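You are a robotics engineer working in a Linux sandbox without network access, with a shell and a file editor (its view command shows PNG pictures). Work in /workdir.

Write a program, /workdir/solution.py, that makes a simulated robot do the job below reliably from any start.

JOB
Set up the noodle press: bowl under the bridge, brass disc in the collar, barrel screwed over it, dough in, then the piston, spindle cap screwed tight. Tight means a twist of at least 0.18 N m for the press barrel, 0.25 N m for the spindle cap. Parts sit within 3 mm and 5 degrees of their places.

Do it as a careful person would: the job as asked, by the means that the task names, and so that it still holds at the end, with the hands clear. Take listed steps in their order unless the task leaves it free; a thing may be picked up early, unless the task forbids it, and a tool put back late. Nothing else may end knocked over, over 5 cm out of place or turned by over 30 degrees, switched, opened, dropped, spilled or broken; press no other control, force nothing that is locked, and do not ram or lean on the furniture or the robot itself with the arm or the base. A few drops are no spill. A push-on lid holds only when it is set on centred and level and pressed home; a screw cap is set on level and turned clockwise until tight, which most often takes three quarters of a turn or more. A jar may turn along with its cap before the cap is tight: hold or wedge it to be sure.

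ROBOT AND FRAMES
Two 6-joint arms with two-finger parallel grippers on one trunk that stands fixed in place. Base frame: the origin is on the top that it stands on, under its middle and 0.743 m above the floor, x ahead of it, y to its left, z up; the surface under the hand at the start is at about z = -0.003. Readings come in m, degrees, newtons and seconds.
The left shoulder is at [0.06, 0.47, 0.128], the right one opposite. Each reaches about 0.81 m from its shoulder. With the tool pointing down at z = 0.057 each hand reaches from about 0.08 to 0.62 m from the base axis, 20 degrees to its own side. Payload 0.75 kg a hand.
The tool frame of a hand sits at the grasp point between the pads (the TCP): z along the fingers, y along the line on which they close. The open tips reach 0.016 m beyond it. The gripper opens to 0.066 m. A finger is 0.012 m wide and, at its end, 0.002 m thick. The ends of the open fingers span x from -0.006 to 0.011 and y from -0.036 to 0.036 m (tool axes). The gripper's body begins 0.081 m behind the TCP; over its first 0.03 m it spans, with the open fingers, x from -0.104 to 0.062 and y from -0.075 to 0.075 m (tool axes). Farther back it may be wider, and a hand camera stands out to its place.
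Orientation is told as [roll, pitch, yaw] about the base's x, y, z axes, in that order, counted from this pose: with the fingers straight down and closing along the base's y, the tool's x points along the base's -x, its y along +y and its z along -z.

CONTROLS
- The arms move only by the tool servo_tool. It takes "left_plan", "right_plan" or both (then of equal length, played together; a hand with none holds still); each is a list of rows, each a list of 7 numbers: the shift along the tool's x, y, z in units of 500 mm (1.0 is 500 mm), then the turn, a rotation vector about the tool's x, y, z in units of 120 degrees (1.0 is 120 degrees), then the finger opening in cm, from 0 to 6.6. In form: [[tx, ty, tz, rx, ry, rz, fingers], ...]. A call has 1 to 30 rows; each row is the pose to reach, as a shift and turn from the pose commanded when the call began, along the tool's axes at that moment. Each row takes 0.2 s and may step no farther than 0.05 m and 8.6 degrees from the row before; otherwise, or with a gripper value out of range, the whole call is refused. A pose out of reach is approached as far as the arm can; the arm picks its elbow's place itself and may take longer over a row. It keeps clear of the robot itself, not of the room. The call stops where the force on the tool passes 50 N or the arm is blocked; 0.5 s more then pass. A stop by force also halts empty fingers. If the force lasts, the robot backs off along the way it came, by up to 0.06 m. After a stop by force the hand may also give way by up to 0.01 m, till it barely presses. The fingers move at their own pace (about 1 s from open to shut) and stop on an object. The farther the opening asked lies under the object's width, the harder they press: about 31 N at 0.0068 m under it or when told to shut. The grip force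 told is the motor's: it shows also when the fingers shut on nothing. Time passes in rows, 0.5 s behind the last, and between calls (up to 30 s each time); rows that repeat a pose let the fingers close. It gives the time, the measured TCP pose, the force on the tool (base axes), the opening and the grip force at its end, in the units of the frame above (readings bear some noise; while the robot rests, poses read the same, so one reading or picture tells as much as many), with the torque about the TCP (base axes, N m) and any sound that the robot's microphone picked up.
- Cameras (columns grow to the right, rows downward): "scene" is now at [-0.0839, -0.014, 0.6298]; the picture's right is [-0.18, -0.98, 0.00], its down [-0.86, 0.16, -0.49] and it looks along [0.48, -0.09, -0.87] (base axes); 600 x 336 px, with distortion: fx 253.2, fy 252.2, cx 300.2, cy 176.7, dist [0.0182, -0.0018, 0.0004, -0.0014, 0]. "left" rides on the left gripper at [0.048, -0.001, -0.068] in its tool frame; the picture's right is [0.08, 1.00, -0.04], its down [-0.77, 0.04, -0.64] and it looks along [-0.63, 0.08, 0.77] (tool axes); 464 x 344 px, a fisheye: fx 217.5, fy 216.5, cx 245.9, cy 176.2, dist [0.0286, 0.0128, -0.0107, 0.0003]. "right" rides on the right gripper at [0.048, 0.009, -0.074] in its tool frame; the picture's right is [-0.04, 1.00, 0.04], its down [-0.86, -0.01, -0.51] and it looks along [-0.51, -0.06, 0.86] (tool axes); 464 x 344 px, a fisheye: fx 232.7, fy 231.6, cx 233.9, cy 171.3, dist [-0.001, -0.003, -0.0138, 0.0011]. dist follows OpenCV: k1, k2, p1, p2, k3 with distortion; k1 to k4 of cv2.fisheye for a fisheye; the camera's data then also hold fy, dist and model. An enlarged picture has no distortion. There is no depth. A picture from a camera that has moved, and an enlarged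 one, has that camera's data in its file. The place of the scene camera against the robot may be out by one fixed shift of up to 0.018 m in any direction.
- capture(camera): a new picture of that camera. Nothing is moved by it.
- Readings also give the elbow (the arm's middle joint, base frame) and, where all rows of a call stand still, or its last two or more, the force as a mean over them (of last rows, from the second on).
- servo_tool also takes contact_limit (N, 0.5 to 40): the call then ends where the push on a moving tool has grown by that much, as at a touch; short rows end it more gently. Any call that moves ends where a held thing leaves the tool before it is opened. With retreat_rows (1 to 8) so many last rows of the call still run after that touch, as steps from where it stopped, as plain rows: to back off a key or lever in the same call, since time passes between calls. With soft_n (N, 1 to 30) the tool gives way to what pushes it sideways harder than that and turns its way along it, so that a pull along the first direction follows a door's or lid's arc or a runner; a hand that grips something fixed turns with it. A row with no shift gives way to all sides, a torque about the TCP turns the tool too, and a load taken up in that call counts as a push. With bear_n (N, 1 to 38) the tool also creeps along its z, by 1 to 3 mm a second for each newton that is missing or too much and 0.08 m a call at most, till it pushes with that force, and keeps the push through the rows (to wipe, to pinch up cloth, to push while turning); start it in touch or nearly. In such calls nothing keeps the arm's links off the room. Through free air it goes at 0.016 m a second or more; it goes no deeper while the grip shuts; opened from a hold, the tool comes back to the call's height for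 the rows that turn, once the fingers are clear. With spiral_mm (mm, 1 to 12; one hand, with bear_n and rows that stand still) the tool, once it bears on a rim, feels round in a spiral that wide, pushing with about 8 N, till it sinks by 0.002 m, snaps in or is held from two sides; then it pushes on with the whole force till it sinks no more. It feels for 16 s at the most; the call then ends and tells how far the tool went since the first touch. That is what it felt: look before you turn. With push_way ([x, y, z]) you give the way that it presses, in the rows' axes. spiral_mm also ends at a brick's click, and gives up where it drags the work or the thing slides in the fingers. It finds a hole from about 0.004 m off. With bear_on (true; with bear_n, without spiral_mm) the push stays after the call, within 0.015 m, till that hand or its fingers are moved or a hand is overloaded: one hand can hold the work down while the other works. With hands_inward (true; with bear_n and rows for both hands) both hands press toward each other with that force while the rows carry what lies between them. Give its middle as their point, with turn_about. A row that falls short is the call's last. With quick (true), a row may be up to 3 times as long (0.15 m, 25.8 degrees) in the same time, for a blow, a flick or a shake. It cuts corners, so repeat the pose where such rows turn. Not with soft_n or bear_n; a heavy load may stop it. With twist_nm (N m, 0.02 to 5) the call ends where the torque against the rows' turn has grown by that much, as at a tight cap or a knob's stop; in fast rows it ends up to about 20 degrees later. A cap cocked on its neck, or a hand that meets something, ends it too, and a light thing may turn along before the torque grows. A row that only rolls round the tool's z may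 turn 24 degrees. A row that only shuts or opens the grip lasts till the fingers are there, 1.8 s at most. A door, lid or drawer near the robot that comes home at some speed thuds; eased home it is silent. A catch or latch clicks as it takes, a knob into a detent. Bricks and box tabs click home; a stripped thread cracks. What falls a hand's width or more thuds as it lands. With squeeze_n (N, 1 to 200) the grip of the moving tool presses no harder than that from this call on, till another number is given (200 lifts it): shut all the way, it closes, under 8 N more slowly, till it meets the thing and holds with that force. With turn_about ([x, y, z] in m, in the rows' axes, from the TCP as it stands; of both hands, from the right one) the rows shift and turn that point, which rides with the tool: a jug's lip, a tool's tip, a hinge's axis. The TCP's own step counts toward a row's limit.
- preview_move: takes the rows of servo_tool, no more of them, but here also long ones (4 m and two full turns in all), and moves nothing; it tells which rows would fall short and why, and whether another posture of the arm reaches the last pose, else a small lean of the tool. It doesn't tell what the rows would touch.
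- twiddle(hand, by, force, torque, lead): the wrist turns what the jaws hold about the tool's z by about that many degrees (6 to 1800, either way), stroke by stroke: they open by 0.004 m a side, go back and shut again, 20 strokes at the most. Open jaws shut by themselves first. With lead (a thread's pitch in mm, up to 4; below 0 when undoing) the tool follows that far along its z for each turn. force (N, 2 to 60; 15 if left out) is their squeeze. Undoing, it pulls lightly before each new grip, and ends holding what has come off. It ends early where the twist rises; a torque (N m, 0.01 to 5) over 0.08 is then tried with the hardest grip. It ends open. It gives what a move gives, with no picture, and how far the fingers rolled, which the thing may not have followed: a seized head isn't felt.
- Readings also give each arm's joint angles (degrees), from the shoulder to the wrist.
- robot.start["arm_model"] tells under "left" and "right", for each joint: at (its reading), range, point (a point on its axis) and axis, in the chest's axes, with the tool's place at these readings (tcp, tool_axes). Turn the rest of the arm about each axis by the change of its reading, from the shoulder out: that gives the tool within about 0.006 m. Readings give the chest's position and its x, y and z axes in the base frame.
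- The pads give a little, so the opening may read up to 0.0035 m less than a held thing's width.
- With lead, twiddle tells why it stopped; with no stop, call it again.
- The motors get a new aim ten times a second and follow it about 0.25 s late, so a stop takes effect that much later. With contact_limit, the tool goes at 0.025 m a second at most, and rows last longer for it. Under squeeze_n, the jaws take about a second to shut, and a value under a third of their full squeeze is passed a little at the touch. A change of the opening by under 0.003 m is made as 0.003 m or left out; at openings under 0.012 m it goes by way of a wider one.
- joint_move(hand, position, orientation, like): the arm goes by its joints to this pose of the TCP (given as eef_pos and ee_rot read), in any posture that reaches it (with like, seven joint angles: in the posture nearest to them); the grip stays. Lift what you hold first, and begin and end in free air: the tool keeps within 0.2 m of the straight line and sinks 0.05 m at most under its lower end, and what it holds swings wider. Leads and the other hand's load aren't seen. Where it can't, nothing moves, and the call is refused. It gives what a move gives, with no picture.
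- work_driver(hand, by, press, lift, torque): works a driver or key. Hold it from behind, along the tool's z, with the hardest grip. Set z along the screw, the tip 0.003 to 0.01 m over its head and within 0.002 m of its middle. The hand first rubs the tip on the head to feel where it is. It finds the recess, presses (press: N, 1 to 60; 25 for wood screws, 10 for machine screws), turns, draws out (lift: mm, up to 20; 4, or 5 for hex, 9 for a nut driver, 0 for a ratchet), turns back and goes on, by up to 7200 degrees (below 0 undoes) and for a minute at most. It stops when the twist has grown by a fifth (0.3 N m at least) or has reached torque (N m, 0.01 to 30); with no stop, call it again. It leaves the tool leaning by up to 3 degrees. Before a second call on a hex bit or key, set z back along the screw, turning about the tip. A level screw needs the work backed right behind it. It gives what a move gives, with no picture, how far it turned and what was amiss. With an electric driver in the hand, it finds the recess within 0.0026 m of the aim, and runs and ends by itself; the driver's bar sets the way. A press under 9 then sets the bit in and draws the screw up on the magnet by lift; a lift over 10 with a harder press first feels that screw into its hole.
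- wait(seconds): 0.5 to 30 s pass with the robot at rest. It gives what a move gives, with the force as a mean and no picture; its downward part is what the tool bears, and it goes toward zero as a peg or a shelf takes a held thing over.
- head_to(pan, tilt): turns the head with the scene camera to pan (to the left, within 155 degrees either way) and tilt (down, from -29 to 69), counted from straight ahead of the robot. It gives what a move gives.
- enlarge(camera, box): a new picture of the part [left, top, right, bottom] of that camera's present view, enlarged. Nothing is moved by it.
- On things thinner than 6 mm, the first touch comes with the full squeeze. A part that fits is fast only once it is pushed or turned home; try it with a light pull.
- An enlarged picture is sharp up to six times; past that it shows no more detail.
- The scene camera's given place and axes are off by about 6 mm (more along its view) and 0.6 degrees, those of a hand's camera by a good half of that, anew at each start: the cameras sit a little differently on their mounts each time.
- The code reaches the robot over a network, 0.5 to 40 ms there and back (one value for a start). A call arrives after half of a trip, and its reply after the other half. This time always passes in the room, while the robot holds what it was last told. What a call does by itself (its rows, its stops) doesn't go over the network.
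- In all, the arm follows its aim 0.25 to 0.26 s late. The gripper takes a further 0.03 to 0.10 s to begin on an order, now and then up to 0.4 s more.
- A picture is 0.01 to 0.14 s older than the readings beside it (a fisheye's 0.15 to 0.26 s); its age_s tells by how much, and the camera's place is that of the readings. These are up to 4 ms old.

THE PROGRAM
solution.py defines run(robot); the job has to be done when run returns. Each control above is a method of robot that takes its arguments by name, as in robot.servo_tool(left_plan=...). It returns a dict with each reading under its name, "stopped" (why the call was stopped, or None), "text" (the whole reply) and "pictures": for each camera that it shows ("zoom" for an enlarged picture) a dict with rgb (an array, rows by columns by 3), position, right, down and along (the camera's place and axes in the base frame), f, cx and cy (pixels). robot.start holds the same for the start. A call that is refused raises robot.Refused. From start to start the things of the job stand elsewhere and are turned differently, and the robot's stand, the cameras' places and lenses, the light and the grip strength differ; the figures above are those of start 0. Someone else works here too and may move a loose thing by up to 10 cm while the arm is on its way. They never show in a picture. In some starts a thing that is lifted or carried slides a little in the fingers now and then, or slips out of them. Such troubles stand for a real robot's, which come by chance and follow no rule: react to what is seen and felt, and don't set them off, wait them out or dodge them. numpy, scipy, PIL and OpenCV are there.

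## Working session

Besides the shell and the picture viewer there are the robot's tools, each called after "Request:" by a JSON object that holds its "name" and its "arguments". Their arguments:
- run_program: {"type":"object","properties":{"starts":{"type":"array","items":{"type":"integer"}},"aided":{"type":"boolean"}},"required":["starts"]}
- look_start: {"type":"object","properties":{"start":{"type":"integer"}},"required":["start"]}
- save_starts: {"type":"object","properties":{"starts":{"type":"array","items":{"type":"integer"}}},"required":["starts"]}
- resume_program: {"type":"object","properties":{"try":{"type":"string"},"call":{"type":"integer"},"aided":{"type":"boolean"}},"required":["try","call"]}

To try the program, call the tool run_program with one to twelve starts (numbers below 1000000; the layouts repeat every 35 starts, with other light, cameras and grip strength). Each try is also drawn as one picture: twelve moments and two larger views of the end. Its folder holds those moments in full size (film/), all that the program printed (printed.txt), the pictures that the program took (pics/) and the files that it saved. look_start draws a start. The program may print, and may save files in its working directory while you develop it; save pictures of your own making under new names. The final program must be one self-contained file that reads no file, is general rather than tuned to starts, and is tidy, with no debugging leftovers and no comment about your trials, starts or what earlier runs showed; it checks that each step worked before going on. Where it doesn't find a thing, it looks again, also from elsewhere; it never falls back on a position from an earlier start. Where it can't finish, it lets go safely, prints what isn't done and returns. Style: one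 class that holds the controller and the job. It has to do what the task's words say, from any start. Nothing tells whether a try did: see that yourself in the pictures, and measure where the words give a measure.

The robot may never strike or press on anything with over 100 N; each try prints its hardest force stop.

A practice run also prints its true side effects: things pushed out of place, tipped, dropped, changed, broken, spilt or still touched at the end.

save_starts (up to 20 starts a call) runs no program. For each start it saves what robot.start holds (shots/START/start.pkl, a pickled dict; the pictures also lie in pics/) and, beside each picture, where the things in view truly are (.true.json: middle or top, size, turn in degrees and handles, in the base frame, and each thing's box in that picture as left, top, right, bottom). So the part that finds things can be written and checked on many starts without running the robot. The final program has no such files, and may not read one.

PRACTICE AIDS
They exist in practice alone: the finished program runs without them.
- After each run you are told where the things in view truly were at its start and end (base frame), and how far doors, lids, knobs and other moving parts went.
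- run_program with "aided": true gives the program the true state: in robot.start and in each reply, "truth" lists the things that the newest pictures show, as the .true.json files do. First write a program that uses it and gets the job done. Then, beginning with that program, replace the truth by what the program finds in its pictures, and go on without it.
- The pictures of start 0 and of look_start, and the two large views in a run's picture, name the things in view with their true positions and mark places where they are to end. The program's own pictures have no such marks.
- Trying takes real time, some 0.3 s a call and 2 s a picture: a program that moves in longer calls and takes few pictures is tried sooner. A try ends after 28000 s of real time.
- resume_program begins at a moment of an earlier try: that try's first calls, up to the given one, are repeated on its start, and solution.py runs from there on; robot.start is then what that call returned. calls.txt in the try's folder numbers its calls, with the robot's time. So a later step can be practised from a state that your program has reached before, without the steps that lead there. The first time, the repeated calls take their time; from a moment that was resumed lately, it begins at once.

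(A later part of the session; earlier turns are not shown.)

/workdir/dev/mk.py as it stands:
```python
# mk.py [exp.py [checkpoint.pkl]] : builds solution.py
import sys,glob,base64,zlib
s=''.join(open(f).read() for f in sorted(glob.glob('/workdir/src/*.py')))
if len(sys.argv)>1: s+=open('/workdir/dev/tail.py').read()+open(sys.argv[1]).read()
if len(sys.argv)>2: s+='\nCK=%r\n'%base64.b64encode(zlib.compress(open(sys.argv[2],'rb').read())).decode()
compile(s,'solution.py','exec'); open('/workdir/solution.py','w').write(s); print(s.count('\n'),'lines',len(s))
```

Request:
{"name": "run_program", "arguments": {"starts": [180,181,183,184,185,186,189,190,191,193,196,197], "aided": true}}

```text
start 180: the program ran to its end; ended at 1135 s after 854 calls; force stops 0; side effects: none; picture: runs/040_start180/film.png
truly, at the start (base frame, m): noodle press stand middle [0.175, -0.034, 0.055], turned 97.0 degrees; blue-rimmed bowl middle [0.16, -0.322, 0.031], turned 76.0 degrees; press bridge middle [0.425, -0.256, 0.018], turned 76.0 degrees; brass noodle disc middle [0.348, 0.124, 0.016], turned 108.0 degrees; rice dough roll middle [0.373, 0.343, 0.021], turned 176.0 degrees; green piston middle [0.468, -0.021, 0.021], turned -101.0 degrees; press barrel middle [0.19, 0.232, 0.036], turned 179.0 degrees; spindle cap middle [0.521, 0.198, 0.024], turned -29.0 degrees; blue board middle [0.319, -0.048, 0.004], turned 84.0 degrees; slotted steel disc middle [0.424, 0.02, 0.016], turned 84.0 degrees
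truly, at the end (base frame, m): noodle press stand middle [0.175, -0.034, 0.055], turned 97.0 degrees; blue-rimmed bowl middle [0.174, -0.034, 0.045], turned 142.0 degrees; press bridge middle [0.175, -0.034, 0.087], turned 96.0 degrees; brass noodle disc middle [0.175, -0.034, 0.097], turned 84.0 degrees; rice dough roll middle [0.176, -0.034, 0.126], turned 125.0 degrees; green piston middle [0.175, -0.033, 0.16], turned -67.0 degrees; press barrel middle [0.174, -0.034, 0.134], turned -148.0 degrees; spindle cap middle [0.174, -0.034, 0.222], turned -104.0 degrees; red gift box left inner wall middle [0.446, 0.715, 0.001], turned to -0.0 degrees (shut 90.0, open 0.0); red gift box left wall top middle [0.448, 0.747, 0.001], turned to -0.0 degrees (shut 90.0, open 0.0); red gift box left back ear middle [0.375, 0.797, 0.001], turned to 0.0 degrees (shut 90.0, open 0.0); red gift box left outer wall middle [0.45, 0.78, 0.001], turned to -0.0 degrees (shut 90.0, open 0.0); red gift box left lid wing middle [0.297, 0.811, 0.001], turned to 0.0 degrees (shut 90.0, open 0.0)
truly, parts that move: red gift box left inner wall turns from 90 (shut) to 0 (open) degrees: -0 at the start, -0 to -0 on the way, -0 at the end; red gift box left wall top turns from 90 (shut) to 0 (open) degrees: -0 at the start, -0 to -0 on the way, -0 at the end; red gift box left outer wall turns from 90 (shut) to 0 (open) degrees: -0 at the start, -0 to -0 on the way, -0 at the end; red gift box left back ear turns from 90 (shut) to 0 (open) degrees: 0 at the start, 0 to 0 on the way, 0 at the end; red gift box left lid wing turns from 90 (shut) to 0 (open) degrees: 0 at the start, 0 to 0 on the way, 0 at the end
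Setback: the bowl is not where it was
The noodle press is set up.

start 181: the program ran to its end; ended at 1008 s after 715 calls; force stops 0; side effects: none; picture: runs/040_start181/film.png
truly, at the start (base frame, m): noodle press stand middle [0.254, 0.194, 0.051], turned -2.0 degrees; blue-rimmed bowl middle [0.253, -0.062, 0.027], turned -152.0 degrees; press bridge middle [0.421, -0.187, 0.014], turned 105.0 degrees; brass noodle disc middle [0.18, -0.164, 0.013], turned 119.0 degrees; rice dough roll middle [0.419, 0.154, 0.027], turned -145.0 degrees; green piston middle [0.498, 0.233, 0.017], turned 128.0 degrees; press barrel middle [0.278, 0.394, 0.023], turned -116.0 degrees; spindle cap middle [0.454, 0.339, 0.021], turned -176.0 degrees; blue board middle [0.34, -0.026, 0.0], turned 88.0 degrees; slotted steel disc middle [0.437, 0.054, 0.013], turned 88.0 degrees; red gift box left lid wing middle [0.346, 0.735, -0.003], turned to 0.0 degrees (shut 90.0, open 0.0); red gift box left inner wall middle [0.523, 0.731, -0.003], turned to -0.0 degrees (shut 90.0, open 0.0); red gift box left back ear middle [0.419, 0.764, -0.003], turned to 0.0 degrees (shut 90.0, open 0.0); red gift box left wall top middle [0.508, 0.759, -0.003], turned to -0.0 degrees (shut 90.0, open 0.0)
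truly, at the end (base frame, m): noodle press stand middle [0.254, 0.195, 0.051], turned -2.0 degrees; blue-rimmed bowl middle [0.254, 0.193, 0.04], turned -155.0 degrees; press bridge middle [0.254, 0.195, 0.082], turned 177.0 degrees; rice dough roll middle [0.252, 0.194, 0.122], turned -164.0 degrees; green piston middle [0.252, 0.195, 0.155], turned 96.0 degrees; press barrel middle [0.253, 0.195, 0.13], turned 143.0 degrees; spindle cap middle [0.252, 0.195, 0.217], turned -162.0 degrees; red gift box left lid wing middle [0.346, 0.735, -0.003], turned to 0.0 degrees (shut 90.0, open 0.0); red gift box left back ear middle [0.419, 0.764, -0.003], turned to 0.0 degrees (shut 90.0, open 0.0); red gift box left inner wall middle [0.523, 0.731, -0.003], turned to -0.0 degrees (shut 90.0, open 0.0); red gift box left wall top middle [0.508, 0.759, -0.003], turned to -0.0 degrees (shut 90.0, open 0.0); red gift box tuck flap middle [0.238, 0.784, -0.003], turned to -0.0 degrees (shut 90.0, open 0.0)
truly, parts that move: red gift box left lid wing turns from 90 (shut) to 0 (open) degrees: 0 at the start, 0 to 0 on the way, 0 at the end; red gift box left inner wall turns from 90 (shut) to 0 (open) degrees: -0 at the start, -0 to -0 on the way, -0 at the end; red gift box left back ear turns from 90 (shut) to 0 (open) degrees: 0 at the start, 0 to 0 on the way, 0 at the end; red gift box left wall top turns from 90 (shut) to 0 (open) degrees: -0 at the start, -0 to -0 on the way, -0 at the end; red gift box tuck flap turns from 90 (shut) to 0 (open) degrees: -0 at the start, -0 to -0 on the way, -0 at the end; red gift box lid turns from 90 (shut) to 0 (open) degrees: -0 at the start, -0 to -0 on the way, -0 at the end; red gift box left outer wall turns from 90 (shut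) to 0 (open) degrees: -0 at the start, -0 to -0 on the way, -0 at the end
Setback: stopped in row 5 (left hand): the held thing left the tool; the commanded pose is now the measured one
The noodle press is set up.

start 183: the program ran to its end; ended at 1164 s after 848 calls; force stops 0; side effects: none; picture: runs/040_start183/film.png
truly, at the start (base frame, m): noodle press stand middle [0.165, -0.035, 0.049], turned -86.0 degrees; blue-rimmed bowl middle [0.13, -0.265, 0.026], turned -102.0 degrees; press bridge middle [0.318, -0.219, 0.014], turned 73.0 degrees; brass noodle disc middle [0.448, -0.006, 0.012], turned -120.0 degrees; rice dough roll middle [0.285, 0.186, 0.026], turned -52.0 degrees; green piston middle [0.119, 0.106, 0.016], turned -148.0 degrees; press barrel middle [0.408, 0.206, 0.031], turned 158.0 degrees; spindle cap middle [0.275, 0.414, 0.018], turned -167.0 degrees; blue board middle [0.283, 0.028, 0.0], turned 90.0 degrees; slotted steel disc middle [0.381, 0.108, 0.012], turned 90.0 degrees
truly, at the end (base frame, m): noodle press stand middle [0.165, -0.035, 0.049], turned -86.0 degrees; blue-rimmed bowl middle [0.164, -0.036, 0.039], turned -23.0 degrees; press bridge middle [0.165, -0.035, 0.08], turned 94.0 degrees; rice dough roll middle [0.165, -0.036, 0.117], turned -63.0 degrees; green piston middle [0.164, -0.035, 0.149], turned -135.0 degrees; press barrel middle [0.165, -0.035, 0.125], turned 8.0 degrees; spindle cap middle [0.165, -0.035, 0.208], turned 166.0 degrees; red gift box left inner wall middle [0.35, 0.757, -0.003], turned to -0.0 degrees (shut 90.0, open 0.0); slotted steel disc middle [0.381, 0.108, 0.012], turned 90.0 degrees; red gift box left wall top middle [0.349, 0.789, -0.003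], turned to -0.0 degrees (shut 90.0, open 0.0)
truly, parts that move: red gift box left inner wall turns from 90 (shut) to 0 (open) degrees: -0 at the start, -0 to -0 on the way, -0 at the end; red gift box left wall top turns from 90 (shut) to 0 (open) degrees: -0 at the start, -0 to -0 on the way, -0 at the end; red gift box left outer wall turns from 90 (shut) to 0 (open) degrees: -0 at the start, -0 to -0 on the way, -0 at the end; red gift box left back ear turns from 90 (shut) to 0 (open) degrees: 0 at the start, 0 to 0 on the way, 0 at the end; red gift box left lid wing turns from 90 (shut) to 0 (open) degrees: 0 at the start, 0 to 0 on the way, 0 at the end; red gift box left front ear turns from 90 (shut) to 0 (open) degrees: -0 at the start, -0 to -0 on the way, -0 at the end
Setback: the barrel is not where it was
Setback: stopped in row 7 (left hand): the held thing left the tool; the commanded pose is now the measured one
The noodle press is set up.

start 184: the program ran to its end; ended at 1315 s after 946 calls; force stops 0; side effects: none; picture: runs/040_start184/film.png
truly, at the start (base frame, m): noodle press stand middle [0.154, 0.053, 0.046], turned -86.0 degrees; blue-rimmed bowl middle [0.214, -0.22, 0.025], turned -171.0 degrees; press bridge middle [0.441, -0.109, 0.012], turned 172.0 degrees; brass noodle disc middle [0.526, 0.309, 0.01], turned 151.0 degrees; rice dough roll middle [0.36, 0.182, 0.025], turned 108.0 degrees; green piston middle [0.472, 0.221, 0.015], turned 161.0 degrees; press barrel middle [0.331, -0.018, 0.03], turned -102.0 degrees; spindle cap middle [0.289, 0.372, 0.018], turned 33.0 degrees; slotted steel disc middle [0.437, 0.097, 0.01], turned 82.0 degrees; blue board middle [0.333, 0.031, -0.002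], turned 82.0 degrees
truly, at the end (base frame, m): noodle press stand middle [0.153, 0.054, 0.046], turned -88.0 degrees; blue-rimmed bowl middle [0.154, 0.054, 0.035], turned -49.0 degrees; press bridge middle [0.15, 0.054, 0.077], turned -88.0 degrees; brass noodle disc middle [0.149, 0.054, 0.087], turned 93.0 degrees; rice dough roll middle [0.144, 0.053, 0.116], turned 69.0 degrees; green piston middle [0.142, 0.054, 0.149], turned 94.0 degrees; press barrel middle [0.145, 0.054, 0.124], turned 145.0 degrees; spindle cap middle [0.137, 0.055, 0.21], turned 179.0 degrees; red gift box left inner wall middle [0.482, 0.757, -0.005], turned to -0.0 degrees (shut 90.0, open 0.0); slotted steel disc middle [0.437, 0.098, 0.01], turned 82.0 degrees
truly, parts that move: red gift box left inner wall turns from 90 (shut) to 0 (open) degrees: -0 at the start, -0 to -0 on the way, -0 at the end; red gift box left wall top turns from 90 (shut) to 0 (open) degrees: -0 at the start, -0 to -0 on the way, -0 at the end
Setback: stopped in row 6 (left hand): the held thing left the tool; the commanded pose is now the measured one
Setback: stopped in row 6 (left hand): the held thing left the tool; the commanded pose is now the measured one
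Setback: stopped in row 2 (left hand): the held thing left the tool; the commanded pose is now the measured one
Setback: stopped in row 2 (left hand): the held thing left the tool; the commanded pose is now the measured one
Setback: stopped in row 1 (left hand): the held thing left the tool; the commanded pose is now the measured one
The noodle press is set up.

start 185: the program ran to its end; ended at 1052 s after 745 calls; force stops 0; side effects: none; picture: runs/040_start185/film.png
truly, at the start (base frame, m): noodle press stand middle [0.25, -0.055, 0.051], turned 35.0 degrees; blue-rimmed bowl middle [0.181, -0.256, 0.028], turned -129.0 degrees; press bridge middle [0.474, -0.238, 0.015], turned 73.0 degrees; brass noodle disc middle [0.501, 0.065, 0.014], turned 137.0 degrees; rice dough roll middle [0.3, 0.254, 0.027], turned 168.0 degrees; green piston middle [0.394, -0.053, 0.018], turned -49.0 degrees; press barrel middle [0.38, 0.125, 0.032], turned 6.0 degrees; spindle cap middle [0.211, 0.188, 0.026], turned -23.0 degrees; blue board middle [0.336, -0.083, 0.002], turned 89.0 degrees; slotted steel disc middle [0.433, 0.0, 0.014], turned 89.0 degrees
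truly, at the end (base frame, m): noodle press stand middle [0.252, -0.056, 0.051], turned 34.0 degrees; blue-rimmed bowl middle [0.252, -0.057, 0.041], turned -108.0 degrees; press bridge middle [0.251, -0.057, 0.082], turned 33.0 degrees; brass noodle disc middle [0.251, -0.057, 0.092], turned 112.0 degrees; rice dough roll middle [0.25, -0.058, 0.12], turned 155.0 degrees; green piston middle [0.251, -0.056, 0.152], turned -25.0 degrees; press barrel middle [0.251, -0.057, 0.127], turned -13.0 degrees; spindle cap middle [0.251, -0.057, 0.211], turned 23.0 degrees; red gift box left inner wall middle [0.438, 0.661, -0.001], turned to -0.0 degrees (shut 90.0, open 0.0); red gift box left wall top middle [0.439, 0.693, -0.001], turned to -0.0 degrees (shut 90.0, open 0.0); red gift box left back ear middle [0.363, 0.74, -0.001], turned to 0.0 degrees (shut 90.0, open 0.0); red gift box left outer wall middle [0.44, 0.726, -0.001], turned to -0.0 degrees (shut 90.0, open 0.0); red gift box left lid wing middle [0.285, 0.75, -0.001], turned to 0.0 degrees (shut 90.0, open 0.0); red gift box left front ear middle [0.517, 0.735, -0.001], turned to -0.0 degrees (shut 90.0, open 0.0); blue board middle [0.337, -0.083, 0.002], turned 89.0 degrees
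truly, parts that move: red gift box left inner wall turns from 90 (shut) to 0 (open) degrees: -0 at the start, -0 to -0 on the way, -0 at the end; red gift box left wall top turns from 90 (shut) to 0 (open) degrees: -0 at the start, -0 to -0 on the way, -0 at the end; red gift box left back ear turns from 90 (shut) to 0 (open) degrees: 0 at the start, 0 to 0 on the way, 0 at the end; red gift box left outer wall turns from 90 (shut) to 0 (open) degrees: -0 at the start, -0 to -0 on the way, -0 at the end; red gift box left lid wing turns from 90 (shut) to 0 (open) degrees: 0 at the start, 0 to 0 on the way, 0 at the end; red gift box left front ear turns from 90 (shut) to 0 (open) degrees: -0 at the start, -0 to -0 on the way, -0 at the end
The noodle press is set up.

start 186: the program ran to its end; ended at 1145 s after 867 calls; force stops 0; side effects: none; picture: runs/040_start186/film.png
truly, at the start (base frame, m): noodle press stand middle [0.319, 0.045, 0.047], turned -97.0 degrees; blue-rimmed bowl middle [0.218, -0.216, 0.024], turned -124.0 degrees; press bridge middle [0.441, -0.249, 0.012], turned -103.0 degrees; brass noodle disc middle [0.437, -0.094, 0.01], turned -91.0 degrees; rice dough roll middle [0.307, 0.334, 0.014], turned 16.0 degrees; green piston middle [0.504, 0.017, 0.015], turned 153.0 degrees; press barrel middle [0.192, 0.103, 0.028], turned -134.0 degrees; spindle cap middle [0.399, 0.312, 0.017], turned 3.0 degrees; blue board middle [0.335, -0.035, -0.001], turned 87.0 degrees; slotted steel disc middle [0.436, 0.04, 0.01], turned 87.0 degrees
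truly, at the end (base frame, m): noodle press stand middle [0.319, 0.046, 0.047], turned -97.0 degrees; blue-rimmed bowl middle [0.321, 0.047, 0.037], turned -71.0 degrees; press bridge middle [0.319, 0.047, 0.076], turned -97.0 degrees; brass noodle disc middle [0.32, 0.047, 0.086], turned -84.0 degrees; rice dough roll middle [0.32, 0.048, 0.113], turned -13.0 degrees; press barrel middle [0.319, 0.047, 0.121], turned -99.0 degrees; spindle cap middle [0.319, 0.047, 0.203], turned -121.0 degrees; red gift box left inner wall middle [0.421, 0.669, -0.005], turned to -0.0 degrees (shut 90.0, open 0.0); red gift box left wall top middle [0.421, 0.701, -0.005], turned to -0.0 degrees (shut 90.0, open 0.0); red gift box left outer wall middle [0.421, 0.734, -0.005], turned to -0.0 degrees (shut 90.0, open 0.0); red gift box left back ear middle [0.344, 0.745, -0.005], turned to 0.0 degrees (shut 90.0, open 0.0); red gift box left lid wing middle [0.265, 0.753, -0.005], turned to 0.0 degrees (shut 90.0, open 0.0); red gift box left front ear middle [0.498, 0.746, -0.005], turned to -0.0 degrees (shut 90.0, open 0.0)
truly, parts that move: red gift box left inner wall turns from 90 (shut) to 0 (open) degrees: -0 at the start, -0 to -0 on the way, -0 at the end; red gift box left wall top turns from 90 (shut) to 0 (open) degrees: -0 at the start, -0 to -0 on the way, -0 at the end; red gift box left back ear turns from 90 (shut) to 0 (open) degrees: 0 at the start, 0 to 0 on the way, 0 at the end; red gift box left outer wall turns from 90 (shut) to 0 (open) degrees: -0 at the start, -0 to -0 on the way, -0 at the end; red gift box left lid wing turns from 90 (shut) to 0 (open) degrees: 0 at the start, 0 to 0 on the way, 0 at the end; red gift box left front ear turns from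 90 (shut) to 0 (open) degrees: -0 at the start, -0 to -0 on the way, -0 at the end
Setback: the bowl is not where it was
The noodle press is set up.

start 189: the program ran to its end; ended at 1170 s after 838 calls; force stops 0; side effects: none; picture: runs/040_start189/film.png
truly, at the start (base frame, m): noodle press stand middle [0.172, -0.035, 0.048], turned 94.0 degrees; blue-rimmed bowl middle [0.249, -0.353, 0.025], turned 33.0 degrees; press bridge middle [0.388, -0.177, 0.012], turned -107.0 degrees; brass noodle disc middle [0.309, 0.107, 0.01], turned 154.0 degrees; rice dough roll middle [0.403, 0.128, 0.025], turned 164.0 degrees; green piston middle [0.332, 0.22, 0.015], turned 180.0 degrees; press barrel middle [0.144, 0.175, 0.029], turned -106.0 degrees; spindle cap middle [0.31, 0.333, 0.015], turned -79.0 degrees; slotted steel disc middle [0.39, 0.048, 0.01], turned 92.0 degrees; blue board middle [0.3, -0.039, -0.002], turned 92.0 degrees
truly, at the end (base frame, m): noodle press stand middle [0.171, -0.036, 0.048], turned 93.0 degrees; blue-rimmed bowl middle [0.17, -0.036, 0.038], turned 140.0 degrees; press bridge middle [0.17, -0.036, 0.08], turned -88.0 degrees; brass noodle disc middle [0.169, -0.035, 0.09], turned 156.0 degrees; rice dough roll middle [0.169, -0.035, 0.119], turned 142.0 degrees; green piston middle [0.168, -0.036, 0.153], turned 149.0 degrees; press barrel middle [0.169, -0.036, 0.127], turned -88.0 degrees; spindle cap middle [0.167, -0.036, 0.214], turned -104.0 degrees; red gift box left inner wall middle [0.371, 0.692, -0.005], turned to -0.0 degrees (shut 90.0, open 0.0); red gift box left wall top middle [0.364, 0.723, -0.005], turned to -0.0 degrees (shut 90.0, open 0.0); red gift box left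 back ear middle [0.279, 0.748, -0.005], turned to 0.0 degrees (shut 90.0, open 0.0); red gift box left outer wall middle [0.356, 0.755, -0.005], turned to -0.0 degrees (shut 90.0, open 0.0); red gift box left lid wing middle [0.201, 0.738, -0.005], turned to 0.0 degrees (shut 90.0, open 0.0); red gift box left front ear middle [0.429, 0.784, -0.005], turned to -0.0 degrees (shut 90.0, open 0.0)
truly, parts that move: red gift box left inner wall turns from 90 (shut) to 0 (open) degrees: -0 at the start, -0 to -0 on the way, -0 at the end; red gift box left wall top turns from 90 (shut) to 0 (open) degrees: -0 at the start, -0 to -0 on the way, -0 at the end; red gift box left back ear turns from 90 (shut) to 0 (open) degrees: 0 at the start, 0 to 0 on the way, 0 at the end; red gift box left outer wall turns from 90 (shut) to 0 (open) degrees: -0 at the start, -0 to -0 on the way, -0 at the end; red gift box left lid wing turns from 90 (shut) to 0 (open) degrees: 0 at the start, 0 to 0 on the way, 0 at the end; red gift box left front ear turns from 90 (shut) to 0 (open) degrees: -0 at the start, -0 to -0 on the way, -0 at the end
The noodle press is set up.

start 190: the program ran to its end; ended at 1160 s after 808 calls; force stops 0; side effects: none; picture: runs/040_start190/film.png
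truly, at the start (base frame, m): noodle press stand middle [0.447, -0.208, 0.053], turned 113.0 degrees; blue-rimmed bowl middle [0.185, -0.208, 0.028], turned -135.0 degrees; press bridge middle [0.396, 0.002, 0.015], turned 89.0 degrees; brass noodle disc middle [0.459, 0.019, 0.013], turned -83.0 degrees; rice dough roll middle [0.092, 0.183, 0.019], turned 135.0 degrees; green piston middle [0.446, 0.298, 0.014], turned 33.0 degrees; press barrel middle [0.322, 0.21, 0.033], turned -130.0 degrees; spindle cap middle [0.33, 0.416, 0.018], turned 83.0 degrees; slotted steel disc middle [0.382, 0.124, 0.013], turned 99.0 degrees; blue board middle [0.303, 0.029, 0.001], turned 99.0 degrees
truly, at the end (base frame, m): noodle press stand middle [0.447, -0.21, 0.053], turned 112.0 degrees; blue-rimmed bowl middle [0.447, -0.209, 0.042], turned -159.0 degrees; press bridge middle [0.447, -0.21, 0.084], turned 112.0 degrees; brass noodle disc middle [0.447, -0.21, 0.094], turned -105.0 degrees; rice dough roll middle [0.448, -0.212, 0.124], turned 79.0 degrees; press barrel middle [0.447, -0.21, 0.132], turned -84.0 degrees; spindle cap middle [0.447, -0.21, 0.219], turned -119.0 degrees; slotted steel disc middle [0.382, 0.124, 0.013], turned 98.0 degrees
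truly, parts that move: red gift box left inner wall turns from 90 (shut) to 0 (open) degrees: -0 at the start, -0 to -0 on the way, -0 at the end; red gift box left wall top turns from 90 (shut) to 0 (open) degrees: -0 at the start, -0 to -0 on the way, -0 at the end
The noodle press is set up.

start 191: the program ran to its end; ended at 1137 s after 827 calls; force stops 0; side effects: none; picture: runs/040_start191/film.png
truly, at the start (base frame, m): noodle press stand middle [0.196, -0.033, 0.045], turned 11.0 degrees; blue-rimmed bowl middle [0.162, -0.268, 0.022], turned 56.0 degrees; press bridge middle [0.377, -0.114, 0.009], turned -119.0 degrees; brass noodle disc middle [0.296, -0.225, 0.008], turned -163.0 degrees; rice dough roll middle [0.448, 0.012, 0.022], turned 41.0 degrees; green piston middle [0.348, 0.221, 0.012], turned 162.0 degrees; press barrel middle [0.098, 0.092, 0.023], turned 109.0 degrees; spindle cap middle [0.156, 0.328, 0.015], turned 59.0 degrees; slotted steel disc middle [0.379, 0.07, 0.008], turned 94.0 degrees; blue board middle [0.292, -0.02, -0.004], turned 94.0 degrees
truly, at the end (base frame, m): noodle press stand middle [0.196, -0.034, 0.045], turned 10.0 degrees; blue-rimmed bowl middle [0.197, -0.033, 0.035], turned 36.0 degrees; press bridge middle [0.195, -0.034, 0.075], turned -170.0 degrees; brass noodle disc middle [0.195, -0.034, 0.085], turned -138.0 degrees; green piston middle [0.195, -0.034, 0.144], turned 135.0 degrees; press barrel middle [0.195, -0.034, 0.12], turned -52.0 degrees; spindle cap middle [0.195, -0.034, 0.202], turned -108.0 degrees; red gift box left inner wall middle [0.326, 0.695, -0.007], turned to -0.0 degrees (shut 90.0, open 0.0); red gift box left wall top middle [0.325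, 0.727, -0.007], turned to -0.0 degrees (shut 90.0, open 0.0); red gift box left outer wall middle [0.323, 0.76, -0.007], turned to -0.0 degrees (shut 90.0, open 0.0); red gift box left back ear middle [0.245, 0.768, -0.007], turned to 0.0 degrees (shut 90.0, open 0.0); red gift box left front ear middle [0.399, 0.776, -0.007], turned to -0.0 degrees (shut 90.0, open 0.0)
truly, parts that move: red gift box left inner wall turns from 90 (shut) to 0 (open) degrees: -0 at the start, -0 to -0 on the way, -0 at the end; red gift box left wall top turns from 90 (shut) to 0 (open) degrees: -0 at the start, -0 to -0 on the way, -0 at the end; red gift box left outer wall turns from 90 (shut) to 0 (open) degrees: -0 at the start, -0 to -0 on the way, -0 at the end; red gift box left back ear turns from 90 (shut) to 0 (open) degrees: 0 at the start, 0 to 0 on the way, 0 at the end; red gift box left front ear turns from 90 (shut) to 0 (open) degrees: -0 at the start, -0 to -0 on the way, -0 at the end; red gift box left lid wing turns from 90 (shut) to 0 (open) degrees: 0 at the start, 0 to 0 on the way, 0 at the end
The noodle press is set up.

start 193: the simulator could not run this start; take another

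start 196: the program ran to its end; ended at 1107 s after 815 calls; force stops 0; side effects: none; picture: runs/040_start196/film.png
truly, at the start (base frame, m): noodle press stand middle [0.172, -0.023, 0.047], turned -31.0 degrees; blue-rimmed bowl middle [0.144, -0.219, 0.024], turned 57.0 degrees; press bridge middle [0.412, -0.275, 0.011], turned -75.0 degrees; brass noodle disc middle [0.449, -0.006, 0.01], turned -52.0 degrees; rice dough roll middle [0.181, 0.238, 0.023], turned 80.0 degrees; green piston middle [0.31, 0.187, 0.014], turned -107.0 degrees; press barrel middle [0.308, 0.319, 0.024], turned 159.0 degrees; spindle cap middle [0.092, 0.208, 0.016], turned 19.0 degrees; blue board middle [0.292, -0.04, -0.002], turned 95.0 degrees; slotted steel disc middle [0.38, 0.047, 0.01], turned 95.0 degrees
truly, at the end (base frame, m): noodle press stand middle [0.173, -0.023, 0.047], turned -30.0 degrees; blue-rimmed bowl middle [0.174, -0.024, 0.037], turned 133.0 degrees; press bridge middle [0.173, -0.023, 0.076], turned -31.0 degrees; brass noodle disc middle [0.173, -0.023, 0.086], turned -18.0 degrees; rice dough roll middle [0.175, -0.025, 0.114], turned 67.0 degrees; green piston middle [0.173, -0.023, 0.145], turned -131.0 degrees; press barrel middle [0.173, -0.023, 0.121], turned -98.0 degrees; spindle cap middle [0.173, -0.023, 0.204], turned -111.0 degrees; red gift box left inner wall middle [0.37, 0.742, -0.005], turned to -0.0 degrees (shut 90.0, open 0.0); red gift box left wall top middle [0.37, 0.774, -0.005], turned to -0.0 degrees (shut 90.0, open 0.0); red gift box left outer wall middle [0.37, 0.807, -0.005], turned to -0.0 degrees (shut 90.0, open 0.0)
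truly, parts that move: red gift box left inner wall turns from 90 (shut) to 0 (open) degrees: -0 at the start, -0 to -0 on the way, -0 at the end; red gift box left wall top turns from 90 (shut) to 0 (open) degrees: -0 at the start, -0 to -0 on the way, -0 at the end; red gift box left outer wall turns from 90 (shut) to 0 (open) degrees: -0 at the start, -0 to -0 on the way, -0 at the end
The noodle press is set up.

start 197: the program ran to its end; ended at 982 s after 715 calls; force stops 0; side effects: none; picture: runs/040_start197/film.png
truly, at the start (base frame, m): noodle press stand middle [0.163, 0.074, 0.05], turned -74.0 degrees; blue-rimmed bowl middle [0.169, -0.159, 0.026], turned 8.0 degrees; press bridge middle [0.383, -0.201, 0.014], turned -72.0 degrees; brass noodle disc middle [0.475, -0.209, 0.012], turned 46.0 degrees; rice dough roll middle [0.3, -0.204, 0.026], turned -88.0 degrees; green piston middle [0.392, 0.26, 0.016], turned 147.0 degrees; press barrel middle [0.288, 0.126, 0.031], turned -156.0 degrees; spindle cap middle [0.266, 0.272, 0.024], turned -84.0 degrees; slotted steel disc middle [0.38, 0.038, 0.012], turned 97.0 degrees; blue board middle [0.293, -0.055, 0.0], turned 97.0 degrees
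truly, at the end (base frame, m): noodle press stand middle [0.163, 0.074, 0.05], turned -75.0 degrees; blue-rimmed bowl middle [0.163, 0.074, 0.04], turned -22.0 degrees; press bridge middle [0.163, 0.073, 0.081], turned -75.0 degrees; brass noodle disc middle [0.163, 0.073, 0.091], turned 111.0 degrees; rice dough roll middle [0.165, 0.073, 0.119], turned -47.0 degrees; green piston middle [0.163, 0.073, 0.152], turned 94.0 degrees; press barrel middle [0.163, 0.073, 0.127], turned 9.0 degrees; spindle cap middle [0.163, 0.073, 0.212], turned 53.0 degrees; red gift box left inner wall middle [0.283, 0.73, -0.003], turned to -0.0 degrees (shut 90.0, open 0.0); red gift box left wall top middle [0.28, 0.762, -0.003], turned to -0.0 degrees (shut 90.0, open 0.0); red gift box left outer wall middle [0.277, 0.795, -0.003], turned to -0.0 degrees (shut 90.0, open 0.0); red gift box left front ear middle [0.353, 0.814, -0.003], turned to -0.0 degrees (shut 90.0, open 0.0)
truly, parts that move: red gift box left inner wall turns from 90 (shut) to 0 (open) degrees: -0 at the start, -0 to -0 on the way, -0 at the end; red gift box left wall top turns from 90 (shut) to 0 (open) degrees: -0 at the start, -0 to -0 on the way, -0 at the end; red gift box left outer wall turns from 90 (shut) to 0 (open) degrees: -0 at the start, -0 to -0 on the way, -0 at the end; red gift box left front ear turns from 90 (shut) to 0 (open) degrees: -0 at the start, -0 to -0 on the way, -0 at the end
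The noodle press is set up.
```

```bash
cd /workdir && python3 dev/mk.py && cp solution.py dev/final_b.py && wc solution.py && grep -E "stroke|wind" runs/040_start*/log.txt | tail -60
```

```text
1495 lines 79477
 1495  9738 79477 solution.py
runs/040_start190/log.txt:= 717 wind n41 med3 max8 5 | F [5. 3. 2.] brace [0. 0. -0.]
runs/040_start190/log.txt:= 720 stroke 177.0 False [-0.8 -0.2 1.4]
runs/040_start190/log.txt:= 766 wind n41 med4 max9 8 | F [0. 0. 0.] brace [0. -0. -0.]
runs/040_start190/log.txt:= 769 stroke 177.0 False [-0.8 -0.3 0.3]
runs/040_start190/log.txt:= 799 wind n25 med14 max76 14 13 20 23 23 21 25 28 26 21 28 32 54 76 | F [-0. -2. 0.] brace [-0. -0. 0.]
runs/040_start190/log.txt:= 802 stroke 31.5 True [-0.8 -0.5 -1.5]
runs/040_start191/log.txt:= 309 wind n60 med5 max12 5 | F [-1. 3. 0.] brace [0. 0. -0.]
runs/040_start191/log.txt:= 312 stroke 331.5 False [-0.1 -0.3 2.7]
runs/040_start191/log.txt:= 377 wind n59 med4 max9 4 | F [-3. 5. 1.] brace [0. 0. -0.]
runs/040_start191/log.txt:= 380 stroke 330.0 False [-0.4 -0.4 1.7]
runs/040_start191/log.txt:= 423 wind n37 med5 max52 11 18 22 15 18 21 22 18 24 22 23 36 41 52 | F [3. -9. 2.] brace [0. 0. 0.]
runs/040_start191/log.txt:= 426 stroke 144.0 True [-0.6 0.3 0.7]
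runs/040_start191/log.txt:= 442 wind n11 med23 max53 1 17 33 23 12 10 12 23 32 38 53 | F [0. -6. 6.] brace [-0. -0. -0.]
runs/040_start191/log.txt:= 445 stroke 15.0 True [-0.6 -0.1 0.9]
runs/040_start191/log.txt:= 610 wind n44 med4 max8 8 | F [2. 9. 4.] brace [-0. 0. -0.]
runs/040_start191/log.txt:= 613 stroke 195.0 False [-0. 0. 3.]
runs/040_start191/log.txt:= 659 wind n41 med4 max8 6 | F [1. 4. -0.] brace [-0. -0. -0.]
runs/040_start191/log.txt:= 662 stroke 177.0 False [0.3 0. 2.6]
runs/040_start191/log.txt:= 709 wind n41 med2 max8 4 | F [1. 8. 3.] brace [-0. 0. -0.]
runs/040_start191/log.txt:= 712 stroke 177.0 False [0.6 -0.1 1.9]
runs/040_start191/log.txt:= 759 wind n41 med3 max6 3 | F [1. 6. 2.] brace [-0. 0. -0.]
runs/040_start191/log.txt:= 762 stroke 177.0 False [1.1 -0.1 1.8]
runs/040_start191/log.txt:= 796 wind n29 med6 max64 5 9 8 14 19 15 18 19 23 24 30 35 46 64 | F [4. 9. 5.] brace [-0. 0. 0.]
runs/040_start191/log.txt:= 799 stroke 69.0 True [1.5 -0.2 1.]
runs/040_start191/log.txt:= 818 wind n14 med2 max64 -4 3 -1 1 3 1 1 1 -1 3 6 38 50 64 | F [1. -2. -0.] brace [0. -0. -0.]
runs/040_start191/log.txt:= 821 stroke 6.0 True [1.8 -0.2 0.8]
runs/040_start196/log.txt:= 291 wind n59 med4 max9 3 | F [-1. 6. 2.] brace [0. 0. 0.]
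runs/040_start196/log.txt:= 294 stroke 330.0 False [-0. -0.2 2.9]
runs/040_start196/log.txt:= 360 wind n59 med5 max9 5 | F [1. -1. 8.] brace [0. 0. -0.]
runs/040_start196/log.txt:= 363 stroke 330.0 False [-0. -0.2 1.3]
runs/040_start196/log.txt:= 410 wind n41 med3 max63 0 5 1 4 8 12 11 15 13 12 14 19 38 63 | F [-0. -4. 6.] brace [0. 0. -0.]
runs/040_start196/log.txt:= 413 stroke 190.5 True [0.4 0.1 0.7]
runs/040_start196/log.txt:= 424 wind n4 med25 max59 -9 14 36 59 | F [-1. -0. 10.] brace [0. -0. -0.]
runs/040_start196/log.txt:= 427 stroke 4.5 True [0.5 -0.4 0.8]
runs/040_start196/log.txt:= 616 wind n52 med5 max12 9 | F [-1. -3. 0.] brace [0. -0. -0.]
runs/040_start196/log.txt:= 619 stroke 243.0 False [0.6 0.5 3.5]
runs/040_start196/log.txt:= 665 wind n41 med3 max11 5 | F [1. 1. -0.] brace [-0. -0. 0.]
runs/040_start196/log.txt:= 668 stroke 177.0 False [0.3 0.6 2.5]
runs/040_start196/log.txt:= 716 wind n42 med4 max11 9 | F [-0. 0. 0.] brace [-0. -0. 0.]
runs/040_start196/log.txt:= 719 stroke 183.0 False [0.9 0.4 2.]
runs/040_start196/log.txt:= 765 wind n41 med2 max9 3 | F [-0. -2. -2.] brace [-0. -0. 0.]
runs/040_start196/log.txt:= 768 stroke 177.0 False [1.2 0.3 1.2]
runs/040_start196/log.txt:= 804 wind n31 med8 max60 13 18 23 25 25 29 28 29 34 37 34 36 34 60 | F [-0. -7. 0.] brace [-0. -0. 0.]
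runs/040_start196/log.txt:= 807 stroke 63.0 True [0.7 0.4 1.3]
runs/040_start197/log.txt:= 276 wind n59 med5 max11 3 | F [-2. 6. 5.] brace [-0. -0. -0.]
runs/040_start197/log.txt:= 279 stroke 330.0 False [-0.4 0.1 2.]
runs/040_start197/log.txt:= 353 wind n68 med7 max65 20 17 20 21 28 27 27 30 32 32 31 32 48 65 | F [1. -6. -4.] brace [-0. -0. -0.]
runs/040_start197/log.txt:= 356 stroke 316.5 True [-0.3 0.1 0.4]
runs/040_start197/log.txt:= 366 wind n4 med24 max51 -7 12 35 51 | F [-0. -1. 4.] brace [0. -0. -0.]
runs/040_start197/log.txt:= 369 stroke 4.5 True [-0.3 0.1 0.2]
runs/040_start197/log.txt:= 533 wind n45 med5 max11 7 | F [0. 0. 1.] brace [0. 0. -0.]
runs/040_start197/log.txt:= 536 stroke 201.0 False [0.7 -1. 2.6]
runs/040_start197/log.txt:= 582 wind n40 med6 max10 7 | F [-1. 5. -2.] brace [0. -0. -0.]
runs/040_start197/log.txt:= 585 stroke 171.0 False [0.8 -1.1 1.8]
runs/040_start197/log.txt:= 631 wind n41 med3 max8 1 | F [2. -1. -1.] brace [-0. -0. -0.]
runs/040_start197/log.txt:= 634 stroke 177.0 False [0.8 -1.1 0.9]
runs/040_start197/log.txt:= 682 wind n43 med6 max65 25 27 28 27 32 35 34 38 39 39 38 38 52 65 | F [-2. 6. 3.] brace [0. -0. -0.]
runs/040_start197/log.txt:= 685 stroke 117.0 True [-0.1 -0.9 0.9]
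runs/040_start197/log.txt:= 706 wind n16 med2 max69 0 5 2 0 -1 5 1 -2 0 18 26 40 50 69 | F [-2. 2. 3.] brace [-0. 0. -0.]
runs/040_start197/log.txt:= 709 stroke 9.0 True [0. -0.7 0.6]
```

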